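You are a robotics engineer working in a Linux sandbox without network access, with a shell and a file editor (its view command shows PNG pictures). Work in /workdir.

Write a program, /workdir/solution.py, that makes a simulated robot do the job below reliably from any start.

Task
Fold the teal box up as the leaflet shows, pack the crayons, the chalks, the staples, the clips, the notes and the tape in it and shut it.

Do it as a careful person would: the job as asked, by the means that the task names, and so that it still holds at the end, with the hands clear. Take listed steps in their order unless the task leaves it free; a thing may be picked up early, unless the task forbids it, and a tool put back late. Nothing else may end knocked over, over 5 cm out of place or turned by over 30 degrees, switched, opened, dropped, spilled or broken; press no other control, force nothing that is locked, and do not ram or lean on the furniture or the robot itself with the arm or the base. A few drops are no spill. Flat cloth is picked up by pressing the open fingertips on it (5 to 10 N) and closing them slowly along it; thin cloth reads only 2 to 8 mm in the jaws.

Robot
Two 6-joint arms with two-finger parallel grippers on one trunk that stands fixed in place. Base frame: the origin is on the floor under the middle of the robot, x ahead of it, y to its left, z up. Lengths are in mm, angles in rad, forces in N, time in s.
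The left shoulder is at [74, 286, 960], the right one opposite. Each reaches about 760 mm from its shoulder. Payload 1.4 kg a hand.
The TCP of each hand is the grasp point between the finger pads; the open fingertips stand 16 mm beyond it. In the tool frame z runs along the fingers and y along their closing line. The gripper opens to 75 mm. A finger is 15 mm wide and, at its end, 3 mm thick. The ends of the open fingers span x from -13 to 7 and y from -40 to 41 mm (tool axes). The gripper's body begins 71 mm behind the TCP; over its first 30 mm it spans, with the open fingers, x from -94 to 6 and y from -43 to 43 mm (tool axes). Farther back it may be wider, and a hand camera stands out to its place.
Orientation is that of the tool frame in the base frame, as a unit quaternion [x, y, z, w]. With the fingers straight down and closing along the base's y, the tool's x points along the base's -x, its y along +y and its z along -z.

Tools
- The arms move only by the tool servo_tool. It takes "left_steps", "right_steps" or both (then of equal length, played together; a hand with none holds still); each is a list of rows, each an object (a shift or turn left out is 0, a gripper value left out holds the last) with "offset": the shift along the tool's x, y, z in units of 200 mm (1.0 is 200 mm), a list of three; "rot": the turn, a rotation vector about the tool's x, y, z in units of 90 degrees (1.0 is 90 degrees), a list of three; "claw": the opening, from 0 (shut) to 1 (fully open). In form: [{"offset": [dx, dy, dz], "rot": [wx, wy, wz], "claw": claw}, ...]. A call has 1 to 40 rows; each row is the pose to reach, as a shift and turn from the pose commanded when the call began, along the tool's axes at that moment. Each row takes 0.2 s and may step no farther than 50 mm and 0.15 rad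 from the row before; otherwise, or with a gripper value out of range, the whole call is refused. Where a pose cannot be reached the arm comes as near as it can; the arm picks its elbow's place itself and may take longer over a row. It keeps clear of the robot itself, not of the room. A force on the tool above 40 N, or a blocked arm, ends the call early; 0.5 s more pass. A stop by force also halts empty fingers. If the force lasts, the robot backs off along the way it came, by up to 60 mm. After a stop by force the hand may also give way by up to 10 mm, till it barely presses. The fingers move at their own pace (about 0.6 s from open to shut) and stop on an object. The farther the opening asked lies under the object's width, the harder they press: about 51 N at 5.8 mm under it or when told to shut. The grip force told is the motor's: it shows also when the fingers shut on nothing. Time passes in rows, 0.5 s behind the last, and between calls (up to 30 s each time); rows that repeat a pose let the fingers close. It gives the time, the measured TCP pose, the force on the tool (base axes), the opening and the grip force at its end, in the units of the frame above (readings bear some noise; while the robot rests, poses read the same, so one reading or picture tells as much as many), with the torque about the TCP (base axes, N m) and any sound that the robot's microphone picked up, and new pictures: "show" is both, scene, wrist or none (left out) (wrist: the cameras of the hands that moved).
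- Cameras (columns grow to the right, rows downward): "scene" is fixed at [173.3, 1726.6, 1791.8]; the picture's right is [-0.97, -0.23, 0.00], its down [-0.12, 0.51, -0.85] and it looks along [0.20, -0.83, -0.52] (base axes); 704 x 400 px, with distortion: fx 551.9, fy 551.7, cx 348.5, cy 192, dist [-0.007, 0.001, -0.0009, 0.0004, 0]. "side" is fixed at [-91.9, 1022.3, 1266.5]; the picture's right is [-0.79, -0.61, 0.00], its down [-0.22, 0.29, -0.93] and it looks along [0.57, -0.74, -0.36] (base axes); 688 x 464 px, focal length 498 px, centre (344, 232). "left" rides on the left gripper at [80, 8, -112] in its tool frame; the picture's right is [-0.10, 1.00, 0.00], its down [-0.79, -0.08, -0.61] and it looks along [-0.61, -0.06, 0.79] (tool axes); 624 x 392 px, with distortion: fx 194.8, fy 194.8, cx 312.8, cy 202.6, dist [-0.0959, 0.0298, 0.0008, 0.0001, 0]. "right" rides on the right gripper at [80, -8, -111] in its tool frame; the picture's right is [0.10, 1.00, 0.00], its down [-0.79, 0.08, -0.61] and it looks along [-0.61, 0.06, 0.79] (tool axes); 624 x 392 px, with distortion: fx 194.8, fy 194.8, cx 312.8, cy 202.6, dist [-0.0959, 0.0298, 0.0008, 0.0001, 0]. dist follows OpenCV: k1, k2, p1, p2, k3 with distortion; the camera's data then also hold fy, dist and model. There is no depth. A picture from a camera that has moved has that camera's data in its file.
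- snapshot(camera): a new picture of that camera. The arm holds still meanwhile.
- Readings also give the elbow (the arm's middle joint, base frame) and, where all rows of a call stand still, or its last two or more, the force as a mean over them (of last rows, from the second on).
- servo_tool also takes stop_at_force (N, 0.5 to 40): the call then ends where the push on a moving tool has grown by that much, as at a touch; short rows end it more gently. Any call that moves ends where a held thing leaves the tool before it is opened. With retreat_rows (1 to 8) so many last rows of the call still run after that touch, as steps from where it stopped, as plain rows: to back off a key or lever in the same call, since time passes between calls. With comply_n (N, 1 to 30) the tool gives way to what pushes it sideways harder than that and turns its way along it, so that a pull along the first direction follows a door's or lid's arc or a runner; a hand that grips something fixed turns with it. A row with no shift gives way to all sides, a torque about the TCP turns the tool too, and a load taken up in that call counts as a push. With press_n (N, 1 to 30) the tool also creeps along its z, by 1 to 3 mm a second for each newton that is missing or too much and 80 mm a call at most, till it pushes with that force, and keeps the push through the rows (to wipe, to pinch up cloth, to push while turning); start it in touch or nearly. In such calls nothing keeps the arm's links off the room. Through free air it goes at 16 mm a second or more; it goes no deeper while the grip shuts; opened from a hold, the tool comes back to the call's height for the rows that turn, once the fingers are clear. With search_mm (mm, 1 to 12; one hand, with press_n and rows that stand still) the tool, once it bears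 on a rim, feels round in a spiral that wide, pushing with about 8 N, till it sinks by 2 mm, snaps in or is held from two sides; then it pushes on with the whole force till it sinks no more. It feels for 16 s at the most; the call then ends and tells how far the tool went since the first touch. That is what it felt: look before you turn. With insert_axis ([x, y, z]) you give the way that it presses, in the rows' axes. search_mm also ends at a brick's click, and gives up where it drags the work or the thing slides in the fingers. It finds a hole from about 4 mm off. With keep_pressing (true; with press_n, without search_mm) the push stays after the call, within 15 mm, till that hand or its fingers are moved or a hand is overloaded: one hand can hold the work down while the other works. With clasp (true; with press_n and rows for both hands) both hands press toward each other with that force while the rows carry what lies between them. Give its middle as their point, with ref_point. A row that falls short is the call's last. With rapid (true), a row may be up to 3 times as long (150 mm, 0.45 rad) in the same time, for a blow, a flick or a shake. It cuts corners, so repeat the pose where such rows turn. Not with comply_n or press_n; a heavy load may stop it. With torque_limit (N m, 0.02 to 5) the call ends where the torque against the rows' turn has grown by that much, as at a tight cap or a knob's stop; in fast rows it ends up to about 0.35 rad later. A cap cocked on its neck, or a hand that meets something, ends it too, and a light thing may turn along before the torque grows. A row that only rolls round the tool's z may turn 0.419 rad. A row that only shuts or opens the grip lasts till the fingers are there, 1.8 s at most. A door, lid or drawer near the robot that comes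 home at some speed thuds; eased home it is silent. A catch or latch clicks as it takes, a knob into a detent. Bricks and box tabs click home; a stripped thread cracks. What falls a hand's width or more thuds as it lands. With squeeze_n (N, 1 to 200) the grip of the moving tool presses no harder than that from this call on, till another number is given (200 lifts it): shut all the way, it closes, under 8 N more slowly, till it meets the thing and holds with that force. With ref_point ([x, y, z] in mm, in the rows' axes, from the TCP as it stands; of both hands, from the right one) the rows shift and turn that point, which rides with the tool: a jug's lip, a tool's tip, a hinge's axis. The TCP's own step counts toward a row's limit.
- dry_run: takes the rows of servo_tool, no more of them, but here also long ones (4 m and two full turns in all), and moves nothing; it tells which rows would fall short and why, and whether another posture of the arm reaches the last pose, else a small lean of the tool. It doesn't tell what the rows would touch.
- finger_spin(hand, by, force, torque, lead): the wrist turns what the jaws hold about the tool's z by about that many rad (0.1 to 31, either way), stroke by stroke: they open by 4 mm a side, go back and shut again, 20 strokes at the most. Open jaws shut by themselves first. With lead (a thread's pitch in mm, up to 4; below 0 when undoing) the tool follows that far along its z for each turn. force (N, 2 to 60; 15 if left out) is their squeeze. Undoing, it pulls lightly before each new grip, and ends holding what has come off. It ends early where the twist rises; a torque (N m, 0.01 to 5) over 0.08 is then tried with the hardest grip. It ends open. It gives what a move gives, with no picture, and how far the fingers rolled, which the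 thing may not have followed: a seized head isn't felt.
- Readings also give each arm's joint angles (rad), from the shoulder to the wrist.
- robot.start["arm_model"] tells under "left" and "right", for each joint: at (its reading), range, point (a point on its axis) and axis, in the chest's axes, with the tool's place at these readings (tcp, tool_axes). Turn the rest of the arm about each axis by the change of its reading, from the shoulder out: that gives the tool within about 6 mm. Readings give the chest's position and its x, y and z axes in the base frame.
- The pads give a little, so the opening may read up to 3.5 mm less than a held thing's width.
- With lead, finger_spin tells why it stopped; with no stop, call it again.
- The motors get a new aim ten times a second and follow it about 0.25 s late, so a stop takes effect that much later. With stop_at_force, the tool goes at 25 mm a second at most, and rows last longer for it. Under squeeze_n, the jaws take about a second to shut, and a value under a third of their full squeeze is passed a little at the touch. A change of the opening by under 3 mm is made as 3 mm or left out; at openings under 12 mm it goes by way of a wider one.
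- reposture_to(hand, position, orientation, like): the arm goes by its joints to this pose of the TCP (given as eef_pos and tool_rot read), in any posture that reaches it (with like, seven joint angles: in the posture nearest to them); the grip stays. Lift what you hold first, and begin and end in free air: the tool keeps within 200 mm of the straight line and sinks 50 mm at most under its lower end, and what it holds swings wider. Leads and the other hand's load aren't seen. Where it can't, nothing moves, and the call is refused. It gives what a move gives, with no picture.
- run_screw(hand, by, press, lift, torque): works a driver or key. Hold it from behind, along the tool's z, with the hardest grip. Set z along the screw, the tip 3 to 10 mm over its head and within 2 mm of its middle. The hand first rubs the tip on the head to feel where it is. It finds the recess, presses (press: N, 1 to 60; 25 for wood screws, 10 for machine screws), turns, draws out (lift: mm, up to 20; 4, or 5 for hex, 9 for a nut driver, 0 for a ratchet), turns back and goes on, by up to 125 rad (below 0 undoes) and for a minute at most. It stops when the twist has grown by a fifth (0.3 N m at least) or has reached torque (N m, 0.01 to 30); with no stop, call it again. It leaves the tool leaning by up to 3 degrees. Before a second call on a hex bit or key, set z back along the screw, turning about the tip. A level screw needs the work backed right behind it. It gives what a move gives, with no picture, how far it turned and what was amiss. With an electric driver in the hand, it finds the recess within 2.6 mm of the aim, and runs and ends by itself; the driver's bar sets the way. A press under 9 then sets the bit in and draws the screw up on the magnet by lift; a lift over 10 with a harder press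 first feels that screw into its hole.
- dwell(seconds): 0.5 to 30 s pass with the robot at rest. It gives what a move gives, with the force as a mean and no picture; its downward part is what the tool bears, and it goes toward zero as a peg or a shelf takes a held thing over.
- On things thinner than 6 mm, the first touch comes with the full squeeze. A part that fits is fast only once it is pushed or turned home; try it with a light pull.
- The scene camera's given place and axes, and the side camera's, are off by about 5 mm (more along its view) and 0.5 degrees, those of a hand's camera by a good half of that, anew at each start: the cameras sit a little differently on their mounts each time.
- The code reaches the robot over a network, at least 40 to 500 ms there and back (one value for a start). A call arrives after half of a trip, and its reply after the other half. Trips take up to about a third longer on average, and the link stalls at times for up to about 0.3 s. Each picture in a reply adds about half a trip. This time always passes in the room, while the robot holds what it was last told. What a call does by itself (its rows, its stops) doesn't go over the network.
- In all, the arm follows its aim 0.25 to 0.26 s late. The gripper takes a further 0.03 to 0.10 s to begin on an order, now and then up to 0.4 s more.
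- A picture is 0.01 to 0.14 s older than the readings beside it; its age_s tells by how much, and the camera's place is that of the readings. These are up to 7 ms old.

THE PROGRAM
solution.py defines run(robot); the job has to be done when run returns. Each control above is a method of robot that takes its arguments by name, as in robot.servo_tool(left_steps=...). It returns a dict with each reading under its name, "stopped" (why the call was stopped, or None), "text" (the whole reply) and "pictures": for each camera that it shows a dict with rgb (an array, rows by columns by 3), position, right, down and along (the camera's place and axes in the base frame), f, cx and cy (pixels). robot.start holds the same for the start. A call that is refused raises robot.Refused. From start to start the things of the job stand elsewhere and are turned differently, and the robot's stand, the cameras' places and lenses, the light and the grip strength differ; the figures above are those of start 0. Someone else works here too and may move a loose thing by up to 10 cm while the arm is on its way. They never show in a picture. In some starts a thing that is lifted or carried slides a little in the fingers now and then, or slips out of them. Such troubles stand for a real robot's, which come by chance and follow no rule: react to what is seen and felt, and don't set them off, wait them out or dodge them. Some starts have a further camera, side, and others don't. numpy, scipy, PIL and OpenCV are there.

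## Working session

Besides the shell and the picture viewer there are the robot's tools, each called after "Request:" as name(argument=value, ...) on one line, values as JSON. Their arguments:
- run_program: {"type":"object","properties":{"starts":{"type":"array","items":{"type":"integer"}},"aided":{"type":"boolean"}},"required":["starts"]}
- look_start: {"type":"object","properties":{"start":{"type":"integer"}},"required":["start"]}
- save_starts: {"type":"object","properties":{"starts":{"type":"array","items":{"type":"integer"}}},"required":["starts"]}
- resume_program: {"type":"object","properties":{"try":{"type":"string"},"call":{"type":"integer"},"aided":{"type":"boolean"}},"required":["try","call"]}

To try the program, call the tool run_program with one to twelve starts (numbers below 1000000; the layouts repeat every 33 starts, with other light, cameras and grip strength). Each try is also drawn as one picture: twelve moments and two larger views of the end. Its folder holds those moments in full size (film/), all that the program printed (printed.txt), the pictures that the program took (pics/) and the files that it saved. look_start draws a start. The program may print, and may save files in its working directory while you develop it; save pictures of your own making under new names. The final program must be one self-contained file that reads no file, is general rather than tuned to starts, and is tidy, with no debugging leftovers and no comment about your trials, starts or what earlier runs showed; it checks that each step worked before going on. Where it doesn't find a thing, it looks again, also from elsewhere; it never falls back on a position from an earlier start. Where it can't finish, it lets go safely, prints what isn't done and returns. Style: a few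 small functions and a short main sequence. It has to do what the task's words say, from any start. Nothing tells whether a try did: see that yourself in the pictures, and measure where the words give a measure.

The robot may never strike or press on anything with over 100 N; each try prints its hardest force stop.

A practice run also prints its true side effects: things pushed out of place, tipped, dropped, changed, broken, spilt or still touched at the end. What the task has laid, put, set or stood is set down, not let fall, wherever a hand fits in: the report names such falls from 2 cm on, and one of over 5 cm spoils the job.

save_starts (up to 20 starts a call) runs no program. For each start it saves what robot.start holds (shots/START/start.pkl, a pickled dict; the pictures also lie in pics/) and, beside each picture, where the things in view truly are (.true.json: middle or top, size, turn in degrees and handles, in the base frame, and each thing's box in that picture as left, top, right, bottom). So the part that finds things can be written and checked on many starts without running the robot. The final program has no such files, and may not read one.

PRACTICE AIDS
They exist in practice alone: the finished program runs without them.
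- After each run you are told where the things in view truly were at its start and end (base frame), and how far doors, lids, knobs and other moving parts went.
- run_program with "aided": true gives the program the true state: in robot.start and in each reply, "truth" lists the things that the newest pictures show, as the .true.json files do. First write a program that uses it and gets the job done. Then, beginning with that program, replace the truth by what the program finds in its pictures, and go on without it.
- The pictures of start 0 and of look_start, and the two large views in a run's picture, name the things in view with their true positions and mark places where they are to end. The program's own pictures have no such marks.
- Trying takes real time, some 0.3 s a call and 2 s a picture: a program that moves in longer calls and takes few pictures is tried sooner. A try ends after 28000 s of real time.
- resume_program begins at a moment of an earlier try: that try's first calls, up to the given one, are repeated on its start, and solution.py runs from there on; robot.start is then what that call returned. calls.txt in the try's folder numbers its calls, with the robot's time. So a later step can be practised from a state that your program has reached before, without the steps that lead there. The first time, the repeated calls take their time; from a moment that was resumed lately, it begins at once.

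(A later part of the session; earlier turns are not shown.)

View /workdir/v/b.png

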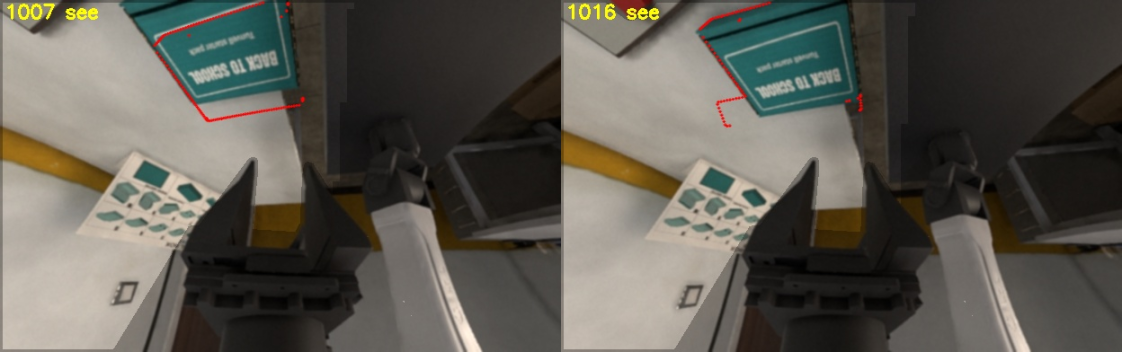

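View /workdir/v/a.png

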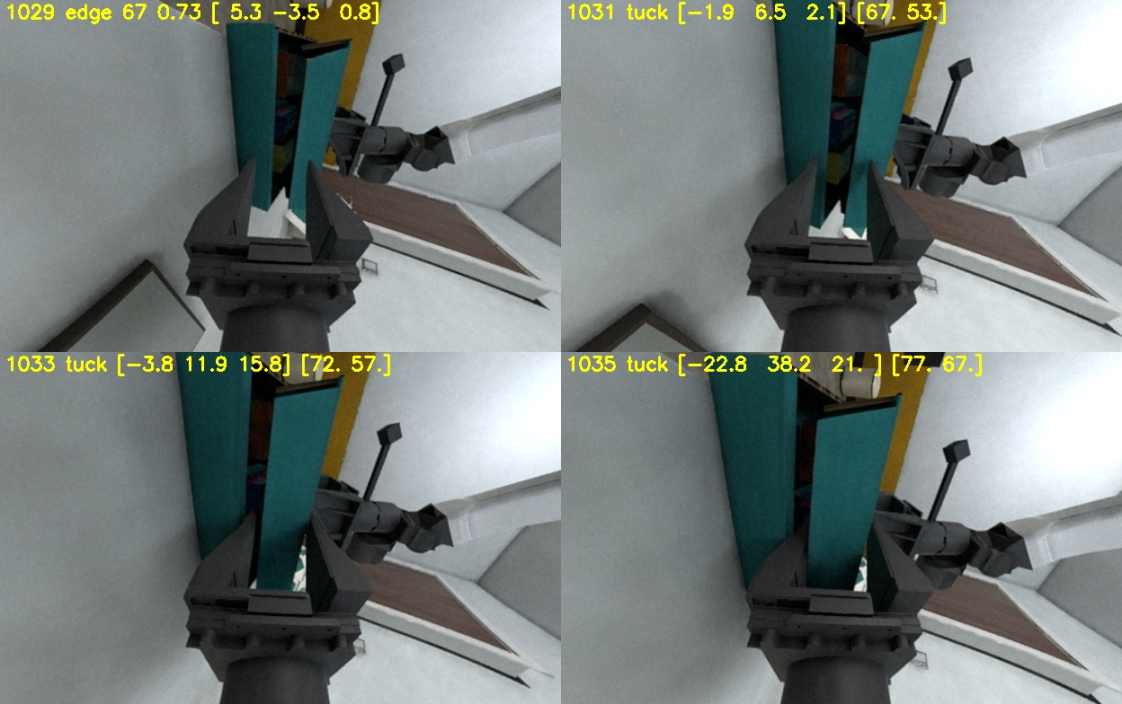

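```bash
cd /workdir; ls; wc -l src/*.py
```

```text
__pycache__
b1.pkl
b1.py
b1a.py
b2.py
bench.py
cache.py
cal1.pkl
cal1.py
cal2.py
cases
cases.py
col.py
cs.py
dbg.py
dg1.py
dg2.py
dry1.py
dry2.py
dry3.pkl
dry3.py
dry4.pkl
dry4.py
dry5.pkl
dry5.py
dry6.py
dry7.py
dry8.py
dry_all.pkl
dv.py
ed.py
ex_ear.py
feas.py
harness.py
kin.py
kin0.py
kp.py
lay.py
lay2.py
lg.py
mis.py
mk.py
mock.py
mockall.py
mont.py
outl.pkl
outl.py
pics
plan.py
runs
sh.py
shots
sol.py
solution.py
src
src_083
src_085
src_086
src_087
src_089
src_093
src_old
st1.py
start0
t1.py
t2.py
t3.py
t4.py
tc.py
tmap.py
up.py
v
wrong.py
xl.py
   102 src/a_geom.py
    83 src/b_view.py
   206 src/c_box.py
    54 src/c_things.py
   285 src/d_arm.py
   234 src/e_look.py
    60 src/e_map.py
   253 src/f_plan.py
   117 src/g_fold.py
   219 src/h_tray.py
   150 src/i_pack.py
   166 src/j_lid.py
    77 src/k_main.py
     6 src/z_dev.py
  2012 total
```

```bash
cd /workdir; cat src/j_lid.py src/k_main.py
```

```text
# ---------------------------------------------------------------- the lid

# One hand is hooked over the lid's hinge: its leading fingertip lies on the lid, the other behind the back wall.
AJAR, HOOK_LEAN, LID_HINGE = 67, 33, np.array([0, 74, 46.3])
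# The angles of the back wall and the lid, the fingertip's reach from the lid's hinge, and its push forward and down.
RISING = [(60, 4, 82, 2, -0.3), (75, 6, 68, 3.2, 2), (88, 8, 54, 4.4, 4), (90, 15, 52, 5.5, 4)]


def on_lid(job, hand, wall, lid, reach, forward=0, down=0):
    """The aim at which the hook touches the lid at these angles; while the lid leans back, the finger meets its edge."""
    hand = turn(X, 0.85 * max(lid - AJAR, 0)) @ hand
    span, frame = hand[:3, 1] * np.sign(hand[1, 1]), job.panel('lid', {'back wall': wall, 'lid': lid})
    slope = max(np.arctan2(-hand[:3, 2] @ frame[:3, 2], -hand[:3, 2] @ frame[:3, 1]) + 0.2, 0)
    tip = apply(frame, [0, 253 - (134 - reach) * np.cos(slope), (reach - 134) * np.sin(slope)])
    gap = min((reach * cos_sin(max(lid, AJAR))[1] + 5) / span[1], JAWS) * np.interp(wall, (45, 75), (0, 1))
    return Aim(shift(*tip + span * gap / 2) @ hand, gap, (0, -forward, -down))


def lid_path(job, hand):
    """The aims that bring the back wall up and start the lid on its way over."""
    wall, lid = job.angles['back wall'], job.angles['lid']
    rows = [(row[0], max(row[1], lid), *row[2:]) for row in RISING if row[0] > wall + 10 or row[0] == 90]
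    reach = np.interp(wall + lid, (60, 90), (82, 52))
    return [on_lid(job, hand, *row) for row in [(wall - 8, lid, reach), (wall + 8, lid + 1, reach, 0.5, -0.5), *rows]]


def felt_lid(job, arm):
    """The lid's angle and the hook's reach, going by where the leading fingertip is."""
    _, y, z = min((apply(job.local(arm), side * Y * arm.opening / 2) - LID_HINGE for side in (1, -1)), key=lambda tip: tip[1])
    return heading([z, -y]) + 1.5, np.hypot(y, z)


def at_front(jaws, y, z, back=0, down=0, gap=45):
    """The aim with the upper fingertip at a point before the box, the lower one 17 mm farther out."""
    up = jaws[:3, 1] * np.sign(jaws[2, 1])
    return Aim(shift(*[0, y, z] - up * gap / 2) @ pose(jaws[:3, :3]), gap, (0, back, -down))


def lid_ways(job):
    """Hooks for one hand; the other first holds the front wall in its jaws and then pushes the tuck."""
    hands = [turn(Y, tilt) @ pointing((0, 0, 0), -90, HOOK_LEAN, roll) for tilt in (-15, 0, 15) for roll in (-90, 90)]
    poses = np.array([[on_lid(job, hand, *row).pose for row in ((25, 0, 82), (75, 6, 68), (90, 90, 52), (90, AJAR, 52))]
                      for hand in hands])
    fronts = [[at_front(pointing((0, 0, 0), 90, lean, roll) @ turn(Y, tilt), y, z, gap=gap).pose
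               for y, z, lean, gap in ((-71, 48, 58, 15), (-105, 95, 68, 45), (-59, 56, 68, 45))]
              for tilt in (-20, -10, 0, 10, 20) for roll in (-90, 90)]
    return Ways(hands, poses, 60 * abs(poses[:, 0, 0, 2]) ** 2, floor_points([-60, 50]), 12, held=np.array(fronts),
                walls=job.raised(FLAP, {'back wall': 90, 'lid': 55})[::2])


def lower_lid(job, arm, hand, grip):
    """Bring the lid over till it is nearly ajar while the other hand holds the front wall; gives the hook's aims."""
    def hook(lid, forward, down):
        return job.placed([on_lid(job, hand, 90, lid, reach, forward, down)])

    holder = job.other(arm)
    hover(job, holder, grip, 15)
    press(job, holder, grip, 15, 14)
    leaving = job.aims([grip, shift(0, -8, 5) @ grip, shift(0, -40, 8) @ grip])
    job.move(holder, [Aim(None, None, job.frame[:3, :3] @ [0, 6, -15])], step=3)
    job.travel(arm, job.frame @ lid_path(job, hand)[0].pose @ shift(0, 0, -60), 0)
    measure(job, arm, job.picture(arm))
    job.move(arm, job.placed(lid_path(job, hand)), step=10)
    lid, reach = max(job.angles['lid'], 15), 52
    for down in (6.5, 9, 11):
        trace(job, arm, f'hook {np.round(felt_lid(job, arm))}')
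        if felt_lid(job, arm)[1] > 60:
            job.move(arm, hook(lid, 5.5, down), step=5)
    reach = np.clip(felt_lid(job, arm)[1], 44, 64)
    force = (310 if lid < 30 else 150) / reach
    job.move(arm, [hook(angle, *np.multiply(force, cos_sin(angle)))[0] for angle in np.linspace(lid + 8, AJAR - 6, 5)], step=8)
    trace(job, arm, f'hook {np.round(felt_lid(job, arm))} {(arm.tip() - arm.goal)[:3, 3] @ job.frame[:3, :3]}')
    job.move(holder, leaving, step=15)
    return hook


def see_tuck(job, arm):
    """Find the tuck's edge against the dark inside: the box's frame as this arm sees it, and the lid's angle or None."""
    view, angles = job.picture(arm), {**job.angles, 'back wall': 90, 'lid': AJAR}
    frame = fit_box(view, job.frame, angles, {}, (16, 8, 4), job.local(arm)[:3, 3], 1, ['lid'])[0]

    def contrast(lid):
        tuck = inv(view.pose) @ frame @ job.panel('tuck', {'back wall': 90, 'lid': lid})
        pixels, normals = view.outline(apply(tuck, [(x, 294, 0) for x in range(-80, 81, 5)]), tuck[:3, 0], tuck[:3, 1])
        inner, outer = (sample(view.tint, pixels + step * normals) for step in (-2.5, 2.5))
        return np.average((inner - outer) / (abs(inner) + abs(outer) + 5), weights=sample(view.clear, pixels, 0) + 0.01)

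    lid = max(range(45, 78), key=contrast)
    trace(job, arm, f'edge {lid} {contrast(lid):.2f} {(inv(job.frame) @ frame)[:3, 3]}')
    return frame, lid if contrast(lid) > 0.35 else None


def push_tuck(job, arm, hook, jaws, frame, lid):
    """Bend the tuck in with the other hand's upper fingertip and lower it behind the front wall; tells whether it is in."""
    def both(fronts, *hooked):
        aims = [Aim(frame @ local, gap, frame[:3, :3] @ push) for local, gap, push in (at_front(jaws, *row) for row in fronts)]
        job.play({pusher: pusher.line(aims, 3), **({arm: arm.line(hook(*hooked), 2.5)} if hooked else {})})
        trace(job, pusher, f'tuck {(pusher.tip() - pusher.goal)[:3, 3] @ frame[:3, :3]} {np.round(felt_lid(job, arm))}')
        return (pusher.tip() - pusher.goal)[:3, 3] @ frame[:3, :3]

    pusher, felt = job.other(arm), felt_lid(job, arm)[0]
    _, y, z = apply(job.panel('tuck', {'back wall': 90, 'lid': lid}), [0, 283, 0])
    height = min(z - 6, 73)
    both([(y - 10, z + 1), (y, z, 2, 0.5)])
    both([((y - 58) / 2, (z + height) / 2, 6, 1), (-58, height, 11, 1)], felt + max(AJAR - lid, 0), 7, 4.5)
    lag = both([(-58, 60, 11, 3)], felt + 75 - lid, 8, 8)
    inside = lag[1] > -9 and lag[2] < 9
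    if inside:
        both([(-60, 56, 9, 1)], felt + 80 - lid, 7, 11)
    both([(-63, 57, 3), (-82, 62)], *((felt + 82 - lid, 4, 11) if inside else (felt + AJAR - lid, 2, 3)))
    return inside


def tuck_in(job, arm, hook, jaws):
    """Set the lid just ajar by eye and push the tuck in; tells whether that worked."""
    pusher, aimed = job.other(arm), AJAR - 6
    for _ in range(6):
        job.move(pusher, job.placed([at_front(jaws, -105, 95)]), step=15)
        frame, lid = see_tuck(job, pusher)
        lid = lid or felt_lid(job, arm)[0]
        if 60 <= lid <= 71 and push_tuck(job, arm, hook, jaws, frame, lid):
            return True
        aimed = aimed + AJAR - 1 - lid if not 60 <= lid <= 71 else AJAR - 8
        job.move(arm, hook(aimed, 2.4, 4.4), step=4)
    return False


def close_once(job):
    """Lower the lid and tuck it in; then press it home and keep it so while its creases settle."""
    arm, hand, (grip, jaws, _) = choose_pair(job, lid_ways(job))
    hook = lower_lid(job, arm, hand, grip)
    inside = tuck_in(job, arm, hook, jaws)
    job.move(job.other(arm), job.placed([at_front(jaws, -115, 80), at_front(jaws, -125, 130)]), step=15)
    if inside:
        job.move(arm, hook(88, 3, 22) + hook(94, 3, 22) * 4, step=3)
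        job.wait(20)
        trace(job, arm, 'home')
    job.move(arm, [Aim(), Aim(shift(0, 0, 8) @ arm.goal), Aim(shift(0, 25, 160) @ arm.goal)], step=10)


def press_lid(job):
    """Press a lid whose tuck is in down on its front part, and keep it so while its creases settle."""
    spots = np.array([pointing([0, -40, 48], yaw, pitch) for yaw in range(0, 360, 30) for pitch in (5, 20)])
    arm, spot = choose(job, Ways(spots, spots[:, None], 60 * (1 + spots[:, 2, 2]), floor_points([-60, 50]), down=14))
    hover(job, arm, spot, 0, 110)
    job.move(arm, job.aims([shift(0, 0, 40) @ spot]) + job.aims([shift(0, 0, 12) @ spot], down=3), step=5)
    press(job, arm, spot, 0, 14)
    job.wait(30)
    lift_off(job, arm)


def shut_lid(job):
    """Shut the lid, and see that it stays down."""
    for _ in range(5):
        if job.angles['lid'] + job.angles['back wall'] > 150:
            attempt(job, press_lid, job)
        else:
            arrange(job, [lid_ways(job)], 35)
            attempt(job, close_once, job)
        job.wait(10)
        tuck = min(job.angles['tuck'], 70) - 4
        review(job, [{'lid': lid, 'back wall': wall, 'tuck': tuck} for lid in range(6, 61, 6) for wall in range(30, 73, 6)]
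               + [{'lid': lid, 'back wall': 88, 'tuck': 90} for lid in (74, 80, 86, 92)])
        if job.angles['lid'] + job.angles['back wall'] > 172:
            return
    raise Failed('the lid would not stay shut')
# ---------------------------------------------------------------- the job

def get_bearings(job):
    """Find the blank, learn the arms' errors on it, map the table and find the things to pack."""
    find_blank(job)
    require(any(calibrate(job, reach) for reach in (620, 560, 500)), 'the box could not be measured')
    views = survey(job)
    map_table(job, views)
    job.things = {name: locate(views, name, BOARD) for name in THINGS}
    for name in THINGS:
        if job.things[name] is None:
            seek(job, name)
    job.board = np.mean([frame[:3, 3] for frame in job.things.values()], 0)


def fold_sides(job):
    """Raise the side that is easier to reach, as a handle for moving the box, and crease both till they stand."""
    for index in range(4):
        sides = sorted(SIDES, key=lambda name: costs(job, crease_ways(job, name), job.frame[None]).min())
        if any(job.angles[name] > 50 for name in SIDES) or crease(job, sides[index % 2], 51, tries=4):
            break
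    for name in sorted(SIDES, key=job.angles.get, reverse=True):
        crease(job, name, 51)
        crease(job, name, 92, tries=3)
        require(job.angles[name] > 82, f'the {name} would not stand')


def fold_front(job):
    for name in ('left front ear', 'right front ear'):
        fold_ear(job, name)
    raise_wall(job, 'front wall', 70, [roll_ways(job)])


def fold_back(job):
    for name in ('left back ear', 'right back ear'):
        fold_ear(job, name)
    for name, wanted, later in (('left wing', 91, ['right wing', 'tuck']), ('right wing', 91, ['tuck']), ('tuck', 62, [])):
        crease(job, name, 51, later)
        crease(job, name, wanted, later, 4)
        require(job.angles[name] > wanted - 7, f'the {name} would not fold')
    raise_wall(job, 'back wall', 76)


def pack_all(job):
    """Pack the things, the easiest first, with the box where the lid can be shut too."""
    steps = [lid_ways(job)] + [ways for ways in (pack_ways(job, name) for name in job.things) if ways.penalties.min() < AWKWARD]
    arrange(job, steps, 40, len(steps))
    while job.things:
        pack(job, min(job.things, key=lambda name: max(costs(job, pack_ways(job, name), job.frame[None]).min(), 20)))


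def persist(job, step):
    """Do a step, taking it up again where a move was cut short."""
    for _ in range(4):
        try:
            return step(job)
        except (Stopped, job.robot.Refused):
            recover(job)
    raise Failed('the arms were stopped again and again')


def run(robot):
    job = Job(robot)
    steps = {'finding the box and the things': get_bearings, 'folding the sides': fold_sides,
             'raising the front': fold_front, 'locking the front wall': lock_wall,
             'folding the back and the flaps of the lid': fold_back, 'packing': pack_all, 'shutting the lid': shut_lid}
    try:
        for title in list(steps):
            persist(job, steps[title])
            del steps[title]
        print('The box is folded, packed and shut.')
    except Failed as trouble:
        print(f'Given up, as {trouble}. Not done: {"; ".join(steps)}.')
        recover(job)
    for arm in job.arms:
        with contextlib.suppress(Stopped):
            park(job, arm)
```

```bash
cd /workdir; cat src/a_geom.py src/b_view.py src/c_box.py src/c_things.py
```

```text
"""Fold a mailer box up from its flat blank, pack six things in it and shut it.

Lengths are in mm, forces in N and angles in degrees (joints in rad).  The box frame lies on the table under the
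middle of the box's floor, with y toward the lid.  The hands' cameras measure the box before and after each step.
"""
import collections
import contextlib
import itertools
import re

import cv2
import numpy as np
from numpy.linalg import inv, norm
from scipy.ndimage import map_coordinates
from scipy.optimize import least_squares, minimize
from scipy.sparse import coo_matrix
from scipy.sparse.csgraph import dijkstra
from scipy.spatial import ConvexHull, cKDTree
from scipy.spatial.transform import Rotation

X, Y, Z = np.eye(3)
TABLE = 740.0


class Failed(Exception):
    """A step did not work, even when tried again."""


class Stopped(Exception):
    """A move ended early."""


def require(done, trouble):
    if not done:
        raise Failed(trouble)


# ---------------------------------------------------------------- geometry

def rot(vector):
    return cv2.Rodrigues(np.asarray(vector, float))[0]


def rotvec(matrix):
    return Rotation.from_matrix(matrix).as_rotvec()


def pose(matrix=np.eye(3), point=(0, 0, 0)):
    result = np.eye(4)
    result[:3, :3], result[:3, 3] = matrix, point
    return result


def shift(x, y, z):
    return pose(point=(x, y, z))


def turn(axis, angle, about=(0, 0, 0)):
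    matrix = rot(np.multiply(axis, np.radians(angle)))
    return pose(matrix, about - matrix @ about)


def apply(frame, points):
    return np.asarray(points, float) @ frame[:3, :3].T + frame[:3, 3]


def spots_at(poses, points):
    """The points as carried by each of the poses."""
    return np.swapaxes(poses[..., :3, :3] @ np.transpose(points) + poses[..., :3, 3:], -1, -2)


def blend(a, b, part):
    return pose(a[:3, :3] @ rot(rotvec(a[:3, :3].T @ b[:3, :3]) * part), a[:3, 3] + (b[:3, 3] - a[:3, 3]) * part)


def apart(a, b):
    """The distance and the angle between two poses."""
    return norm(a[:3, 3] - b[:3, 3]), np.degrees(norm(rotvec(a[:3, :3].T @ b[:3, :3])))


def on_table(x, y, yaw):
    return shift(x, y, TABLE) @ turn(Z, yaw)


def heading(vector):
    return np.degrees(np.arctan2(vector[1], vector[0]))


def place_of(frame):
    return np.array([frame[0, 3], frame[1, 3], heading(frame[:, 0])])


def wrap(angle):
    return (angle + 180) % 360 - 180


def cos_sin(angle):
    return np.cos(np.radians(angle)), np.sin(np.radians(angle))


def unit(vectors):
    return vectors / np.maximum(norm(vectors, axis=-1, keepdims=True), 1e-9)
# ---------------------------------------------------------------- pictures

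class View:
    """A picture with its lens and its camera's pose."""

    def __init__(self, picture):
        axes = np.array([picture['right'], picture['down'], picture['along']], float).T
        self.pose = pose(Rotation.from_matrix(axes).as_matrix(), picture['position'])
        self.focal = np.array([picture['f'], picture.get('fy', picture['f'])])
        self.centre = np.array([picture['cx'], picture['cy']])
        self.dist = np.array(picture.get('dist', np.zeros(5)), float)
        self.rgb = cv2.GaussianBlur(np.asarray(picture['rgb'], np.float32), (0, 0), 0.8)
        red, green, blue = cv2.split(self.rgb)
        self.tint = green - red
        self.purity = self.tint / (green + red + 8)
        self.teal = (self.purity > 0.22) & (blue > 0.65 * green) & (blue < 1.45 * green)
        self.clear = np.pad(np.ones(np.subtract(self.teal.shape, 6), np.uint8), 3)
        bright = self.rgb.max(2)
        grey = np.ptp(self.rgb, axis=2) <= 0.2 * bright
        white = np.median(self.rgb[grey & (bright >= np.percentile(bright[grey], 70))], 0)
        self.hue, self.colour, self.value = cv2.split(cv2.cvtColor(self.rgb / white, cv2.COLOR_RGB2HSV))

    def project(self, points):
        """Pixels of points given in the camera's frame."""
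        flat = np.clip(points[..., :2] / np.maximum(points[..., 2:], 1e-3), -3, 3)
        x, y = flat[..., 0], flat[..., 1]
        k1, k2, p1, p2, k3 = self.dist
        r = x * x + y * y
        gain = 1 + r * (k1 + r * (k2 + r * k3))
        bent = [x * gain + 2 * p1 * x * y + p2 * (r + 2 * x * x), y * gain + 2 * p2 * x * y + p1 * (r + 2 * y * y)]
        return np.stack(bent, -1) * self.focal + self.centre

    def rays(self, pixels):
        flat = ((np.asarray(pixels, float) - self.centre) / self.focal).reshape(-1, 1, 2)
        flat = cv2.undistortPointsIter(flat, np.eye(3), self.dist, None, None, (cv2.TERM_CRITERIA_COUNT, 12, 0))[:, 0]
        return np.c_[flat, np.ones(len(flat))]

    def on_plane(self, pixels, height):
        """Where the pixels' rays meet a level plane."""
        rays = self.rays(pixels) @ self.pose[:3, :3].T
        return self.pose[:3, 3] + rays * ((height - self.pose[2, 3]) / np.minimum(rays[:, 2:], -1e-3))

    def hide(self, pixels, margin=3):
        """Leave the hull of these pixels out of all measuring."""
        hull = cv2.convexHull(np.int32(pixels))
        cv2.fillConvexPoly(self.clear, hull, 0)
        cv2.polylines(self.clear, [hull], True, 0, 2 * margin)

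    def outline(self, points, along, outward):
        """Pixels of outline points and the outward normals there."""
        pixels = self.project(points)
        normals = unit(self.project(points + along) - pixels)[:, ::-1] * [1, -1]
        return pixels, normals * np.sign(((self.project(points + outward) - pixels) * normals).sum(1))[:, None]


def sample(image, pixels, order=1):
    return map_coordinates(image, [pixels[..., 1], pixels[..., 0]], order=order, output=np.float32)


def find_edges(image, pixels, normals, reach, gate=None):
    """Seek along each normal where the image falls most steeply; give that pixel and the fall."""
    steps = np.arange(-reach - 1, reach + 1.01, 0.5)
    spots = pixels[:, None] + normals[:, None] * steps[:, None]
    fall = sample(image, spots - normals[:, None]) - sample(image, spots + normals[:, None])
    allowed = 1 if gate is None else gate(spots - 2 * normals[:, None], spots + 2 * normals[:, None])
    best = (fall * allowed * (1 - 0.5 * (steps / reach) ** 2))[:, 2:-2].argmax(1) + 2
    rows = np.arange(len(pixels))
    near = best[:, None] + np.arange(-2, 3)
    weights = np.maximum(fall[rows[:, None], near], 0) ** 3 + 1e-9
    offsets = (steps[near] * weights).sum(1) / weights.sum(1)
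    return pixels + normals * offsets[:, None], (fall * allowed)[rows, best]


def settle(misses, start, slack, scale):
    """Robust least squares on pixel misses, each unknown held near zero within its slack; gives its spread too."""
    x = np.array(start, float)
    for _ in range(3):
        miss = misses(x)
        slopes = np.array([(misses(x + 0.01 * step) - miss) / 0.01 for step in np.eye(len(x))])
        weighted = slopes / (1 + (miss / scale) ** 2) / (2 * scale) ** 2
        spread = inv(weighted @ slopes.T + np.diag(slack ** -2.0))
        x = x - spread @ (weighted @ miss + x / slack ** 2)
    return x, np.sqrt(np.diag(spread))
# ---------------------------------------------------------------- the box and how it is seen

CARD = 3.0


def mirrored(half):
    return half + [(-x, y) for x, y in reversed(half)]


def blank():
    """The panels: name -> parent, outward direction, distance of the hinge, outline."""
    panels = {
        'floor': (None, Y, 0, mirrored([(106.5, -74), (106.5, 74)])),
        'front wall': ('floor', -Y, 74, mirrored([(106.5, -119.1), (106.5, -74)])),
        'wall top': ('front wall', -Y, 119.1, mirrored([(103.9, -125.9), (103.9, -119.1)])),
        'inner wall': ('wall top', -Y, 125.9, mirrored(
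            [(42, -169), (42, -172), (77, -172), (77, -169), (101.3, -169), (103.7, -125.9)])),
        'back wall': ('floor', Y, 74, mirrored([(106.5, 74), (106.5, 118.8)])),
        'lid': ('back wall', Y, 118.8, mirrored([(102.3, 118.8), (102.3, 257)])),
        'tuck': ('lid', Y, 257, mirrored([(97.8, 257), (85.4, 294.1)]))}
    right = {
        'side': ('floor', X, 106.5, [(106.5, -70.7), (152, -70.7), (152, 70.7), (106.5, 70.7)]),
        'front ear': ('side', -Y, 70.7, [(109.5, -70.7), (109.5, -129.4), (140, -129.4), (150, -109.7), (150, -70.7)]),
        'back ear': ('side', Y, 70.7, [(150, 70.7), (150, 103.6), (140, 123.3), (109.5, 123.3), (109.5, 70.7)]),
        'wing': ('lid', X, 102.3, [(102.3, 126), (112, 130.5), (121, 137), (130.5, 149.5), (139.2, 166.8),
                                   (139.2, 236), (102.3, 251.2)])}
    for side, sign in (('right ', 1), ('left ', -1)):
        for name, (parent, outward, hinge, outline) in right.items():
            panels[side + name] = (side + parent if parent == 'side' else parent, outward * [sign, 1, 1], hinge,
                                   [(sign * x, y) for x, y in outline[::sign]])
    return panels


PANELS = blank()
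NAMES = list(PANELS)
SIDES = ['left side', 'right side']
HINGES = np.array([outward * distance + Z * CARD / 2 for _, outward, distance, _ in PANELS.values()])
HINGE_AXES = np.array([np.cross(outward, Z) for _, outward, _, _ in PANELS.values()])
SLOTS = [[(x, -70), (x, -65), (x + 36.5, -65), (x + 36.5, -70)] for x in (-77.5, 41)]


def panel_map():
    """Which panel lies where in the flat blank, in cells of a quarter millimetre."""
    cells = np.full((2000, 1300), 255, np.uint8)
    for index, outline in [*enumerate(panel[3] for panel in PANELS.values()), *((255, slot) for slot in SLOTS)]:
        cv2.fillPoly(cells, [np.int32((np.add(outline, [162, 190]) * 4).round())], index)
    return cells


def rim_points():
    """Points along the panels' rims in the flat blank: their panels, places and directions."""
    found = []
    for index, outline in [*enumerate(panel[3] for panel in PANELS.values()), *((0, slot) for slot in SLOTS)]:
        corners = np.c_[outline, np.full(len(outline), CARD / 2)]
        for a, b in zip(corners, np.roll(corners, -1, 0)):
            count = int(norm(b - a) / 5) if norm(b - a) > 9 else 0
            found += [(index, a + (b - a) * (k + 0.5) / count, unit(b - a)) for k in range(count)]
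    return map(np.array, zip(*found))


def owners(points):
    """The panels in which these points of the flat blank lie."""
    column, row = np.clip(points[..., 0] * 4 + 648.5, 0, 1299), np.clip(points[..., 1] * 4 + 760.5, 0, 1999)
    return PANEL_MAP.take(np.int32(row) * 1300 + np.int32(column))


PANEL_MAP = panel_map()
RIM_PANEL, RIM_POINT, RIM_ALONG = rim_points()
RIM_CREASE = owners(RIM_POINT + np.cross(RIM_ALONG, Z)) < 255


def borne_by(names):
    """The numbers of these panels and of all that hang on them."""
    found = set(names)
    for name, (parent, *_) in PANELS.items():
        found |= {name} if parent in found else set()
    return [NAMES.index(name) for name in found]


def panel_frames(angles):
    """For each panel, the pose that takes it from the flat blank to its place in the box frame."""
    frames = np.tile(np.eye(4), (len(NAMES), 1, 1))
    frames[:, :3, :3] = Rotation.from_rotvec(HINGE_AXES * np.radians([[angles[name]] for name in NAMES])).as_matrix()
    frames[:, :3, 3] = HINGES - carried(frames, HINGES, 0)
    for index, name in enumerate(NAMES[1:], 1):
        frames[index] = frames[NAMES.index(PANELS[name][0])] @ frames[index]
    return frames


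def carried(frames, points, weight=1):
    return np.einsum('nij,nj->ni', frames[:, :3, :3], points) + weight * frames[:, :3, 3]


def cast(frames, rays, panels=range(len(NAMES))):
    """For rays from the frames' origin: the depth at which each meets these panels, and whether on a teal face."""
    back = np.float32(inv(frames[panels]))
    eyes, local = back[:, None, :3, 3:], (back[:, :3, :3] @ np.float32(rays.T))[:, None]
    height = eyes[:, :, 2] - CARD / 2
    reach = (np.sign(height) * np.float32([[1], [0], [-1]]) * CARD / 2 - height) / (local[:, :, 2] + 1e-9)
    spots = np.moveaxis(eyes[:, :, :2] + local[:, :, :2] * reach[:, :, None], 2, -1)
    reach[(owners(spots) != np.reshape(panels, (-1, 1, 1))) | (reach <= 0)] = np.inf
    faces = np.where(abs(height[:, 0]) > CARD / 2, reach[:, 0], np.inf).min(0, initial=np.inf)
    depth = reach.min((0, 1), initial=np.inf)
    return depth, np.isfinite(faces) & (faces == depth)


def visible_rim(view, frames):
    """The rim points where a teal face should be seen to end: panels, places in the blank, pixels, normals."""
    facing = np.sign(inv(frames)[:, 2, 3] - CARD / 2)[RIM_PANEL]
    flat, own = RIM_POINT + np.outer(facing, Z) * CARD / 2, frames[RIM_PANEL]
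    points = carried(own, flat)
    pixels, normals = view.outline(points, carried(own, RIM_ALONG, 0), carried(own, np.cross(RIM_ALONG, Z), 0))
    depth, inside = cast(frames, view.rays(pixels - 1.5 * normals))
    beyond, outside = cast(frames, view.rays(pixels + normals))
    good = inside & ~outside & (abs(depth - points[:, 2]) < 10) & (points[:, 2] > 30)
    good &= (sample(view.clear, pixels, 0) > 0) & (np.isinf(beyond) | ~RIM_CREASE)
    return RIM_PANEL[good], flat[good], pixels[good], normals[good]


def teal_edges(view, pixels, normals, reach):
    """Seek where the teal ends along each normal; gives that pixel and whether there is such an edge."""
    def gate(inner, outer):
        purity = sample(view.purity, inner)
        return (purity > 0.22) & (sample(view.purity, outer) < 0.7 * purity) & (sample(view.clear, outer, 0) > 0)

    edges, fall = find_edges(view.tint, pixels, normals, reach, gate)
    return edges, fall > 4


def fit_box(view, frame, angles, loose, reaches, pivot, tilt, unknown=()):
    """Fit the box's pose and its loose angles (name -> slack) to the teal edges, but for those of unknown panels.

    Gives the pose, the angles, the spreads of the unknowns and the share of the expected edges that was found.
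    """
    def state(x):
        moved = frame @ shift(*(pivot + x[3:6])) @ pose(rot(np.radians(x[:3]))) @ shift(*-pivot)
        return moved, {**angles, **{name: angles[name] + change for name, change in zip(loose, x[6:])}}

    def frames_of(x):
        moved, bent = state(x)
        return inv(view.pose) @ moved @ panel_frames(bent)

    slack = np.r_[tilt, tilt, 10, 30, 30, 5 * tilt, list(loose.values())]
    x, spread, share = 0 * slack, slack, 0
    for reach in reaches:
        panels, flat, pixels, normals = visible_rim(view, frames_of(x))
        edges, good = teal_edges(view, pixels, normals, reach)
        good &= ~np.isin(panels, borne_by(unknown))
        if good.sum() < 25:
            return frame, angles, slack, 0

        def misses(x):
            return ((view.project(carried(frames_of(x)[panels], flat)) - edges) * normals).sum(1)[good]

        x, spread = settle(misses, x, slack, reach / 4)
        share = (abs(misses(x)) < 1.2).sum() / len(good)
    return *state(x), spread, share


class Coverage:
    """Where a view shows teal, and where neither that nor shadow or print, on a coarse grid."""

    def __init__(self, view, frame, angles, moving=()):
        pixels = np.argwhere(view.clear[::4, ::4])[:, ::-1] * 4
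        bright = np.uint8(~view.teal & (view.value > 0.16)) * view.clear
        _, parts, stats, _ = cv2.connectedComponentsWithStats(cv2.morphologyEx(bright, cv2.MORPH_OPEN, np.ones((9, 9))))
        other = (parts > 0) & (stats[parts, cv2.CC_STAT_AREA] > 3000)
        self.teal, self.other = view.teal[pixels[:, 1], pixels[:, 0]], other[pixels[:, 1], pixels[:, 0]]
        self.teal &= (abs(apply(inv(frame), view.on_plane(pixels, TABLE)) - Y * 60) < [190, 270, 50]).all(1)
        self.rays, self.camera, self.moving = view.rays(pixels), inv(view.pose) @ frame, borne_by(moving)
        self.still = cast(self.camera @ panel_frames(angles), self.rays, np.setdiff1d(range(len(NAMES)), self.moving))

    def mismatch(self, angles):
        """In how many spots teal is missing on the card or shows beside it, and in how many the card is in view."""
        depth, expected = cast(self.camera @ panel_frames(angles), self.rays, self.moving)
        depth, expected = np.minimum(depth, self.still[0]), expected | self.still[1]
        return (expected & self.other | self.teal & np.isinf(depth)).sum(), max(expected.sum(), 1)


def evidence(view, frame, angles, guesses):
    """How well a picture bears out each of these guesses at some of the angles."""
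    coverage, scores = Coverage(view, frame, angles, guesses[0]), []
    for guess in guesses:
        found = teal_edges(view, *visible_rim(view, coverage.camera @ panel_frames({**angles, **guess}))[2:], 2.5)[1]
        scores.append(found.sum() - 0.6 * (~found).sum() - 0.25 * coverage.mismatch({**angles, **guess})[0])
    return np.array(scores)


def search_box(views, angles, places):
    """The place on the table (x, y, yaw), at or near one of those given, where the card covers most teal."""
    rows, columns = np.mgrid[20:2000:56, 20:1300:56].reshape(2, -1)
    owner = PANEL_MAP[rows, columns]
    flat = np.c_[columns / 4 - 162, rows / 4 - 190, 0 * rows + CARD / 2][owner < 255]
    points = carried(panel_frames(angles)[owner[owner < 255]], flat)
    maps = [cv2.GaussianBlur(np.float32(view.teal * 1.3 - 0.3) * view.clear, (0, 0), 2) for view in views]

    def cover(place):
        return sum(sample(image, view.project(apply(inv(view.pose) @ on_table(*place), points))).mean()
                   for view, image in zip(views, maps)) / len(views)

    tries = [minimize(lambda place: -cover(place), start, method='Nelder-Mead',
                      options={'initial_simplex': start + np.vstack([np.zeros(3), np.diag([20, 20, 10])]),
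                               'xatol': 0.5, 'fatol': 1})
             for start in np.array(sorted(places, key=cover)[-6:], float)]
    best = min(tries, key=lambda result: result.fun)
    return best.x, -best.fun
# ---------------------------------------------------------------- the things to pack and how they are seen

# A thing's frame lies in the middle of its bottom, with x along its length.  They go into the box in three stacks.
Thing = collections.namedtuple('Thing', 'size hue stack')
THINGS = {'crayons': Thing((75, 48, 18), 20, -60), 'clips': Thing((56, 38, 18), 0, 0), 'notes': Thing((50, 50, 18), 51, 60),
          'chalks': Thing((75, 44, 18), 267, -60), 'staples': Thing((62, 34, 17), 224, 0), 'tape': Thing((43, 43, 18), 339, 60)}
BOARD, GRIP = TABLE + 12, 20


def corners_of(name):
    length, width, height = THINGS[name].size
    rim = np.array(cos_sin(np.arange(0, 360, 15))).T if name == 'tape' else np.array([(1, 1), (1, -1), (-1, -1), (-1, 1)])
    return np.array([(x * length / 2, y * width / 2, z) for x, y in rim for z in (0, height)])


def patches(view, name):
    """The outlines of the patches of a thing's colour."""
    off = abs(wrap(view.hue - THINGS[name].hue))
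    mask = np.uint8((off < (5.5 if name == 'notes' else 9)) & (view.colour > 0.25) & (view.value > 0.22))
    mask = cv2.morphologyEx(mask, cv2.MORPH_OPEN, np.ones((2, 2), np.uint8), anchor=(0, 0))
    count, parts = cv2.connectedComponents(cv2.dilate(mask, np.ones((7, 7), np.uint8)))
    found = [np.argwhere((parts == part) & (mask > 0))[:, ::-1] for part in range(1, count)]
    return [cv2.convexHull(np.int32(pixels))[:, 0] for pixels in found if len(pixels) >= 40]


def fit_thing(view, name, patch, level):
    """The frame of a thing standing at this level that fits a patch best, and by how many mm it misses."""
    directions, rays = np.array(cos_sin(np.arange(0, 360, 10))), view.rays(patch)
    towards = unit(unit(rays).mean(0))
    facing = rot(unit(np.cross(Z, towards)) * np.arccos(towards[2]))
    middle = view.on_plane([patch.mean(0)], level + 9)[0]
    distance = norm(middle - view.pose[:3, 3])

    def extents(points):
        points = points @ facing
        return distance * (points[:, :2] / points[:, 2:] @ directions).max(0)

    def frame_of(x):
        return shift(x[0], x[1], level) @ turn(Z, x[2])

    def misses(x):
        return extents(apply(inv(view.pose) @ frame_of(x), corners_of(name))) - extents(rays)

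    best = min((least_squares(misses, [*middle[:2], yaw], max_nfev=12) for yaw in (0, 60, 120)), key=lambda fit: fit.cost)
    return np.sqrt(np.mean(best.fun ** 2)), frame_of(best.x)


def locate(views, name, level):
    """The frame of a thing that stands at this level, by the view that shows it best, or None."""
    fits = [fit_thing(view, name, patch, level) for view in views for patch in patches(view, name)
            if norm(view.on_plane([patch.mean(0)], level)[0] - [450, 0, TABLE]) < 600]
    miss, frame = min(fits, key=lambda fit: fit[0], default=(np.inf, None))
    trace(None, None, f'locate {name} {miss:.1f} {None if frame is None else place_of(frame).round()} {np.sort([f[0] for f in fits])[:5]}')
    return frame if miss < 7 else None
```

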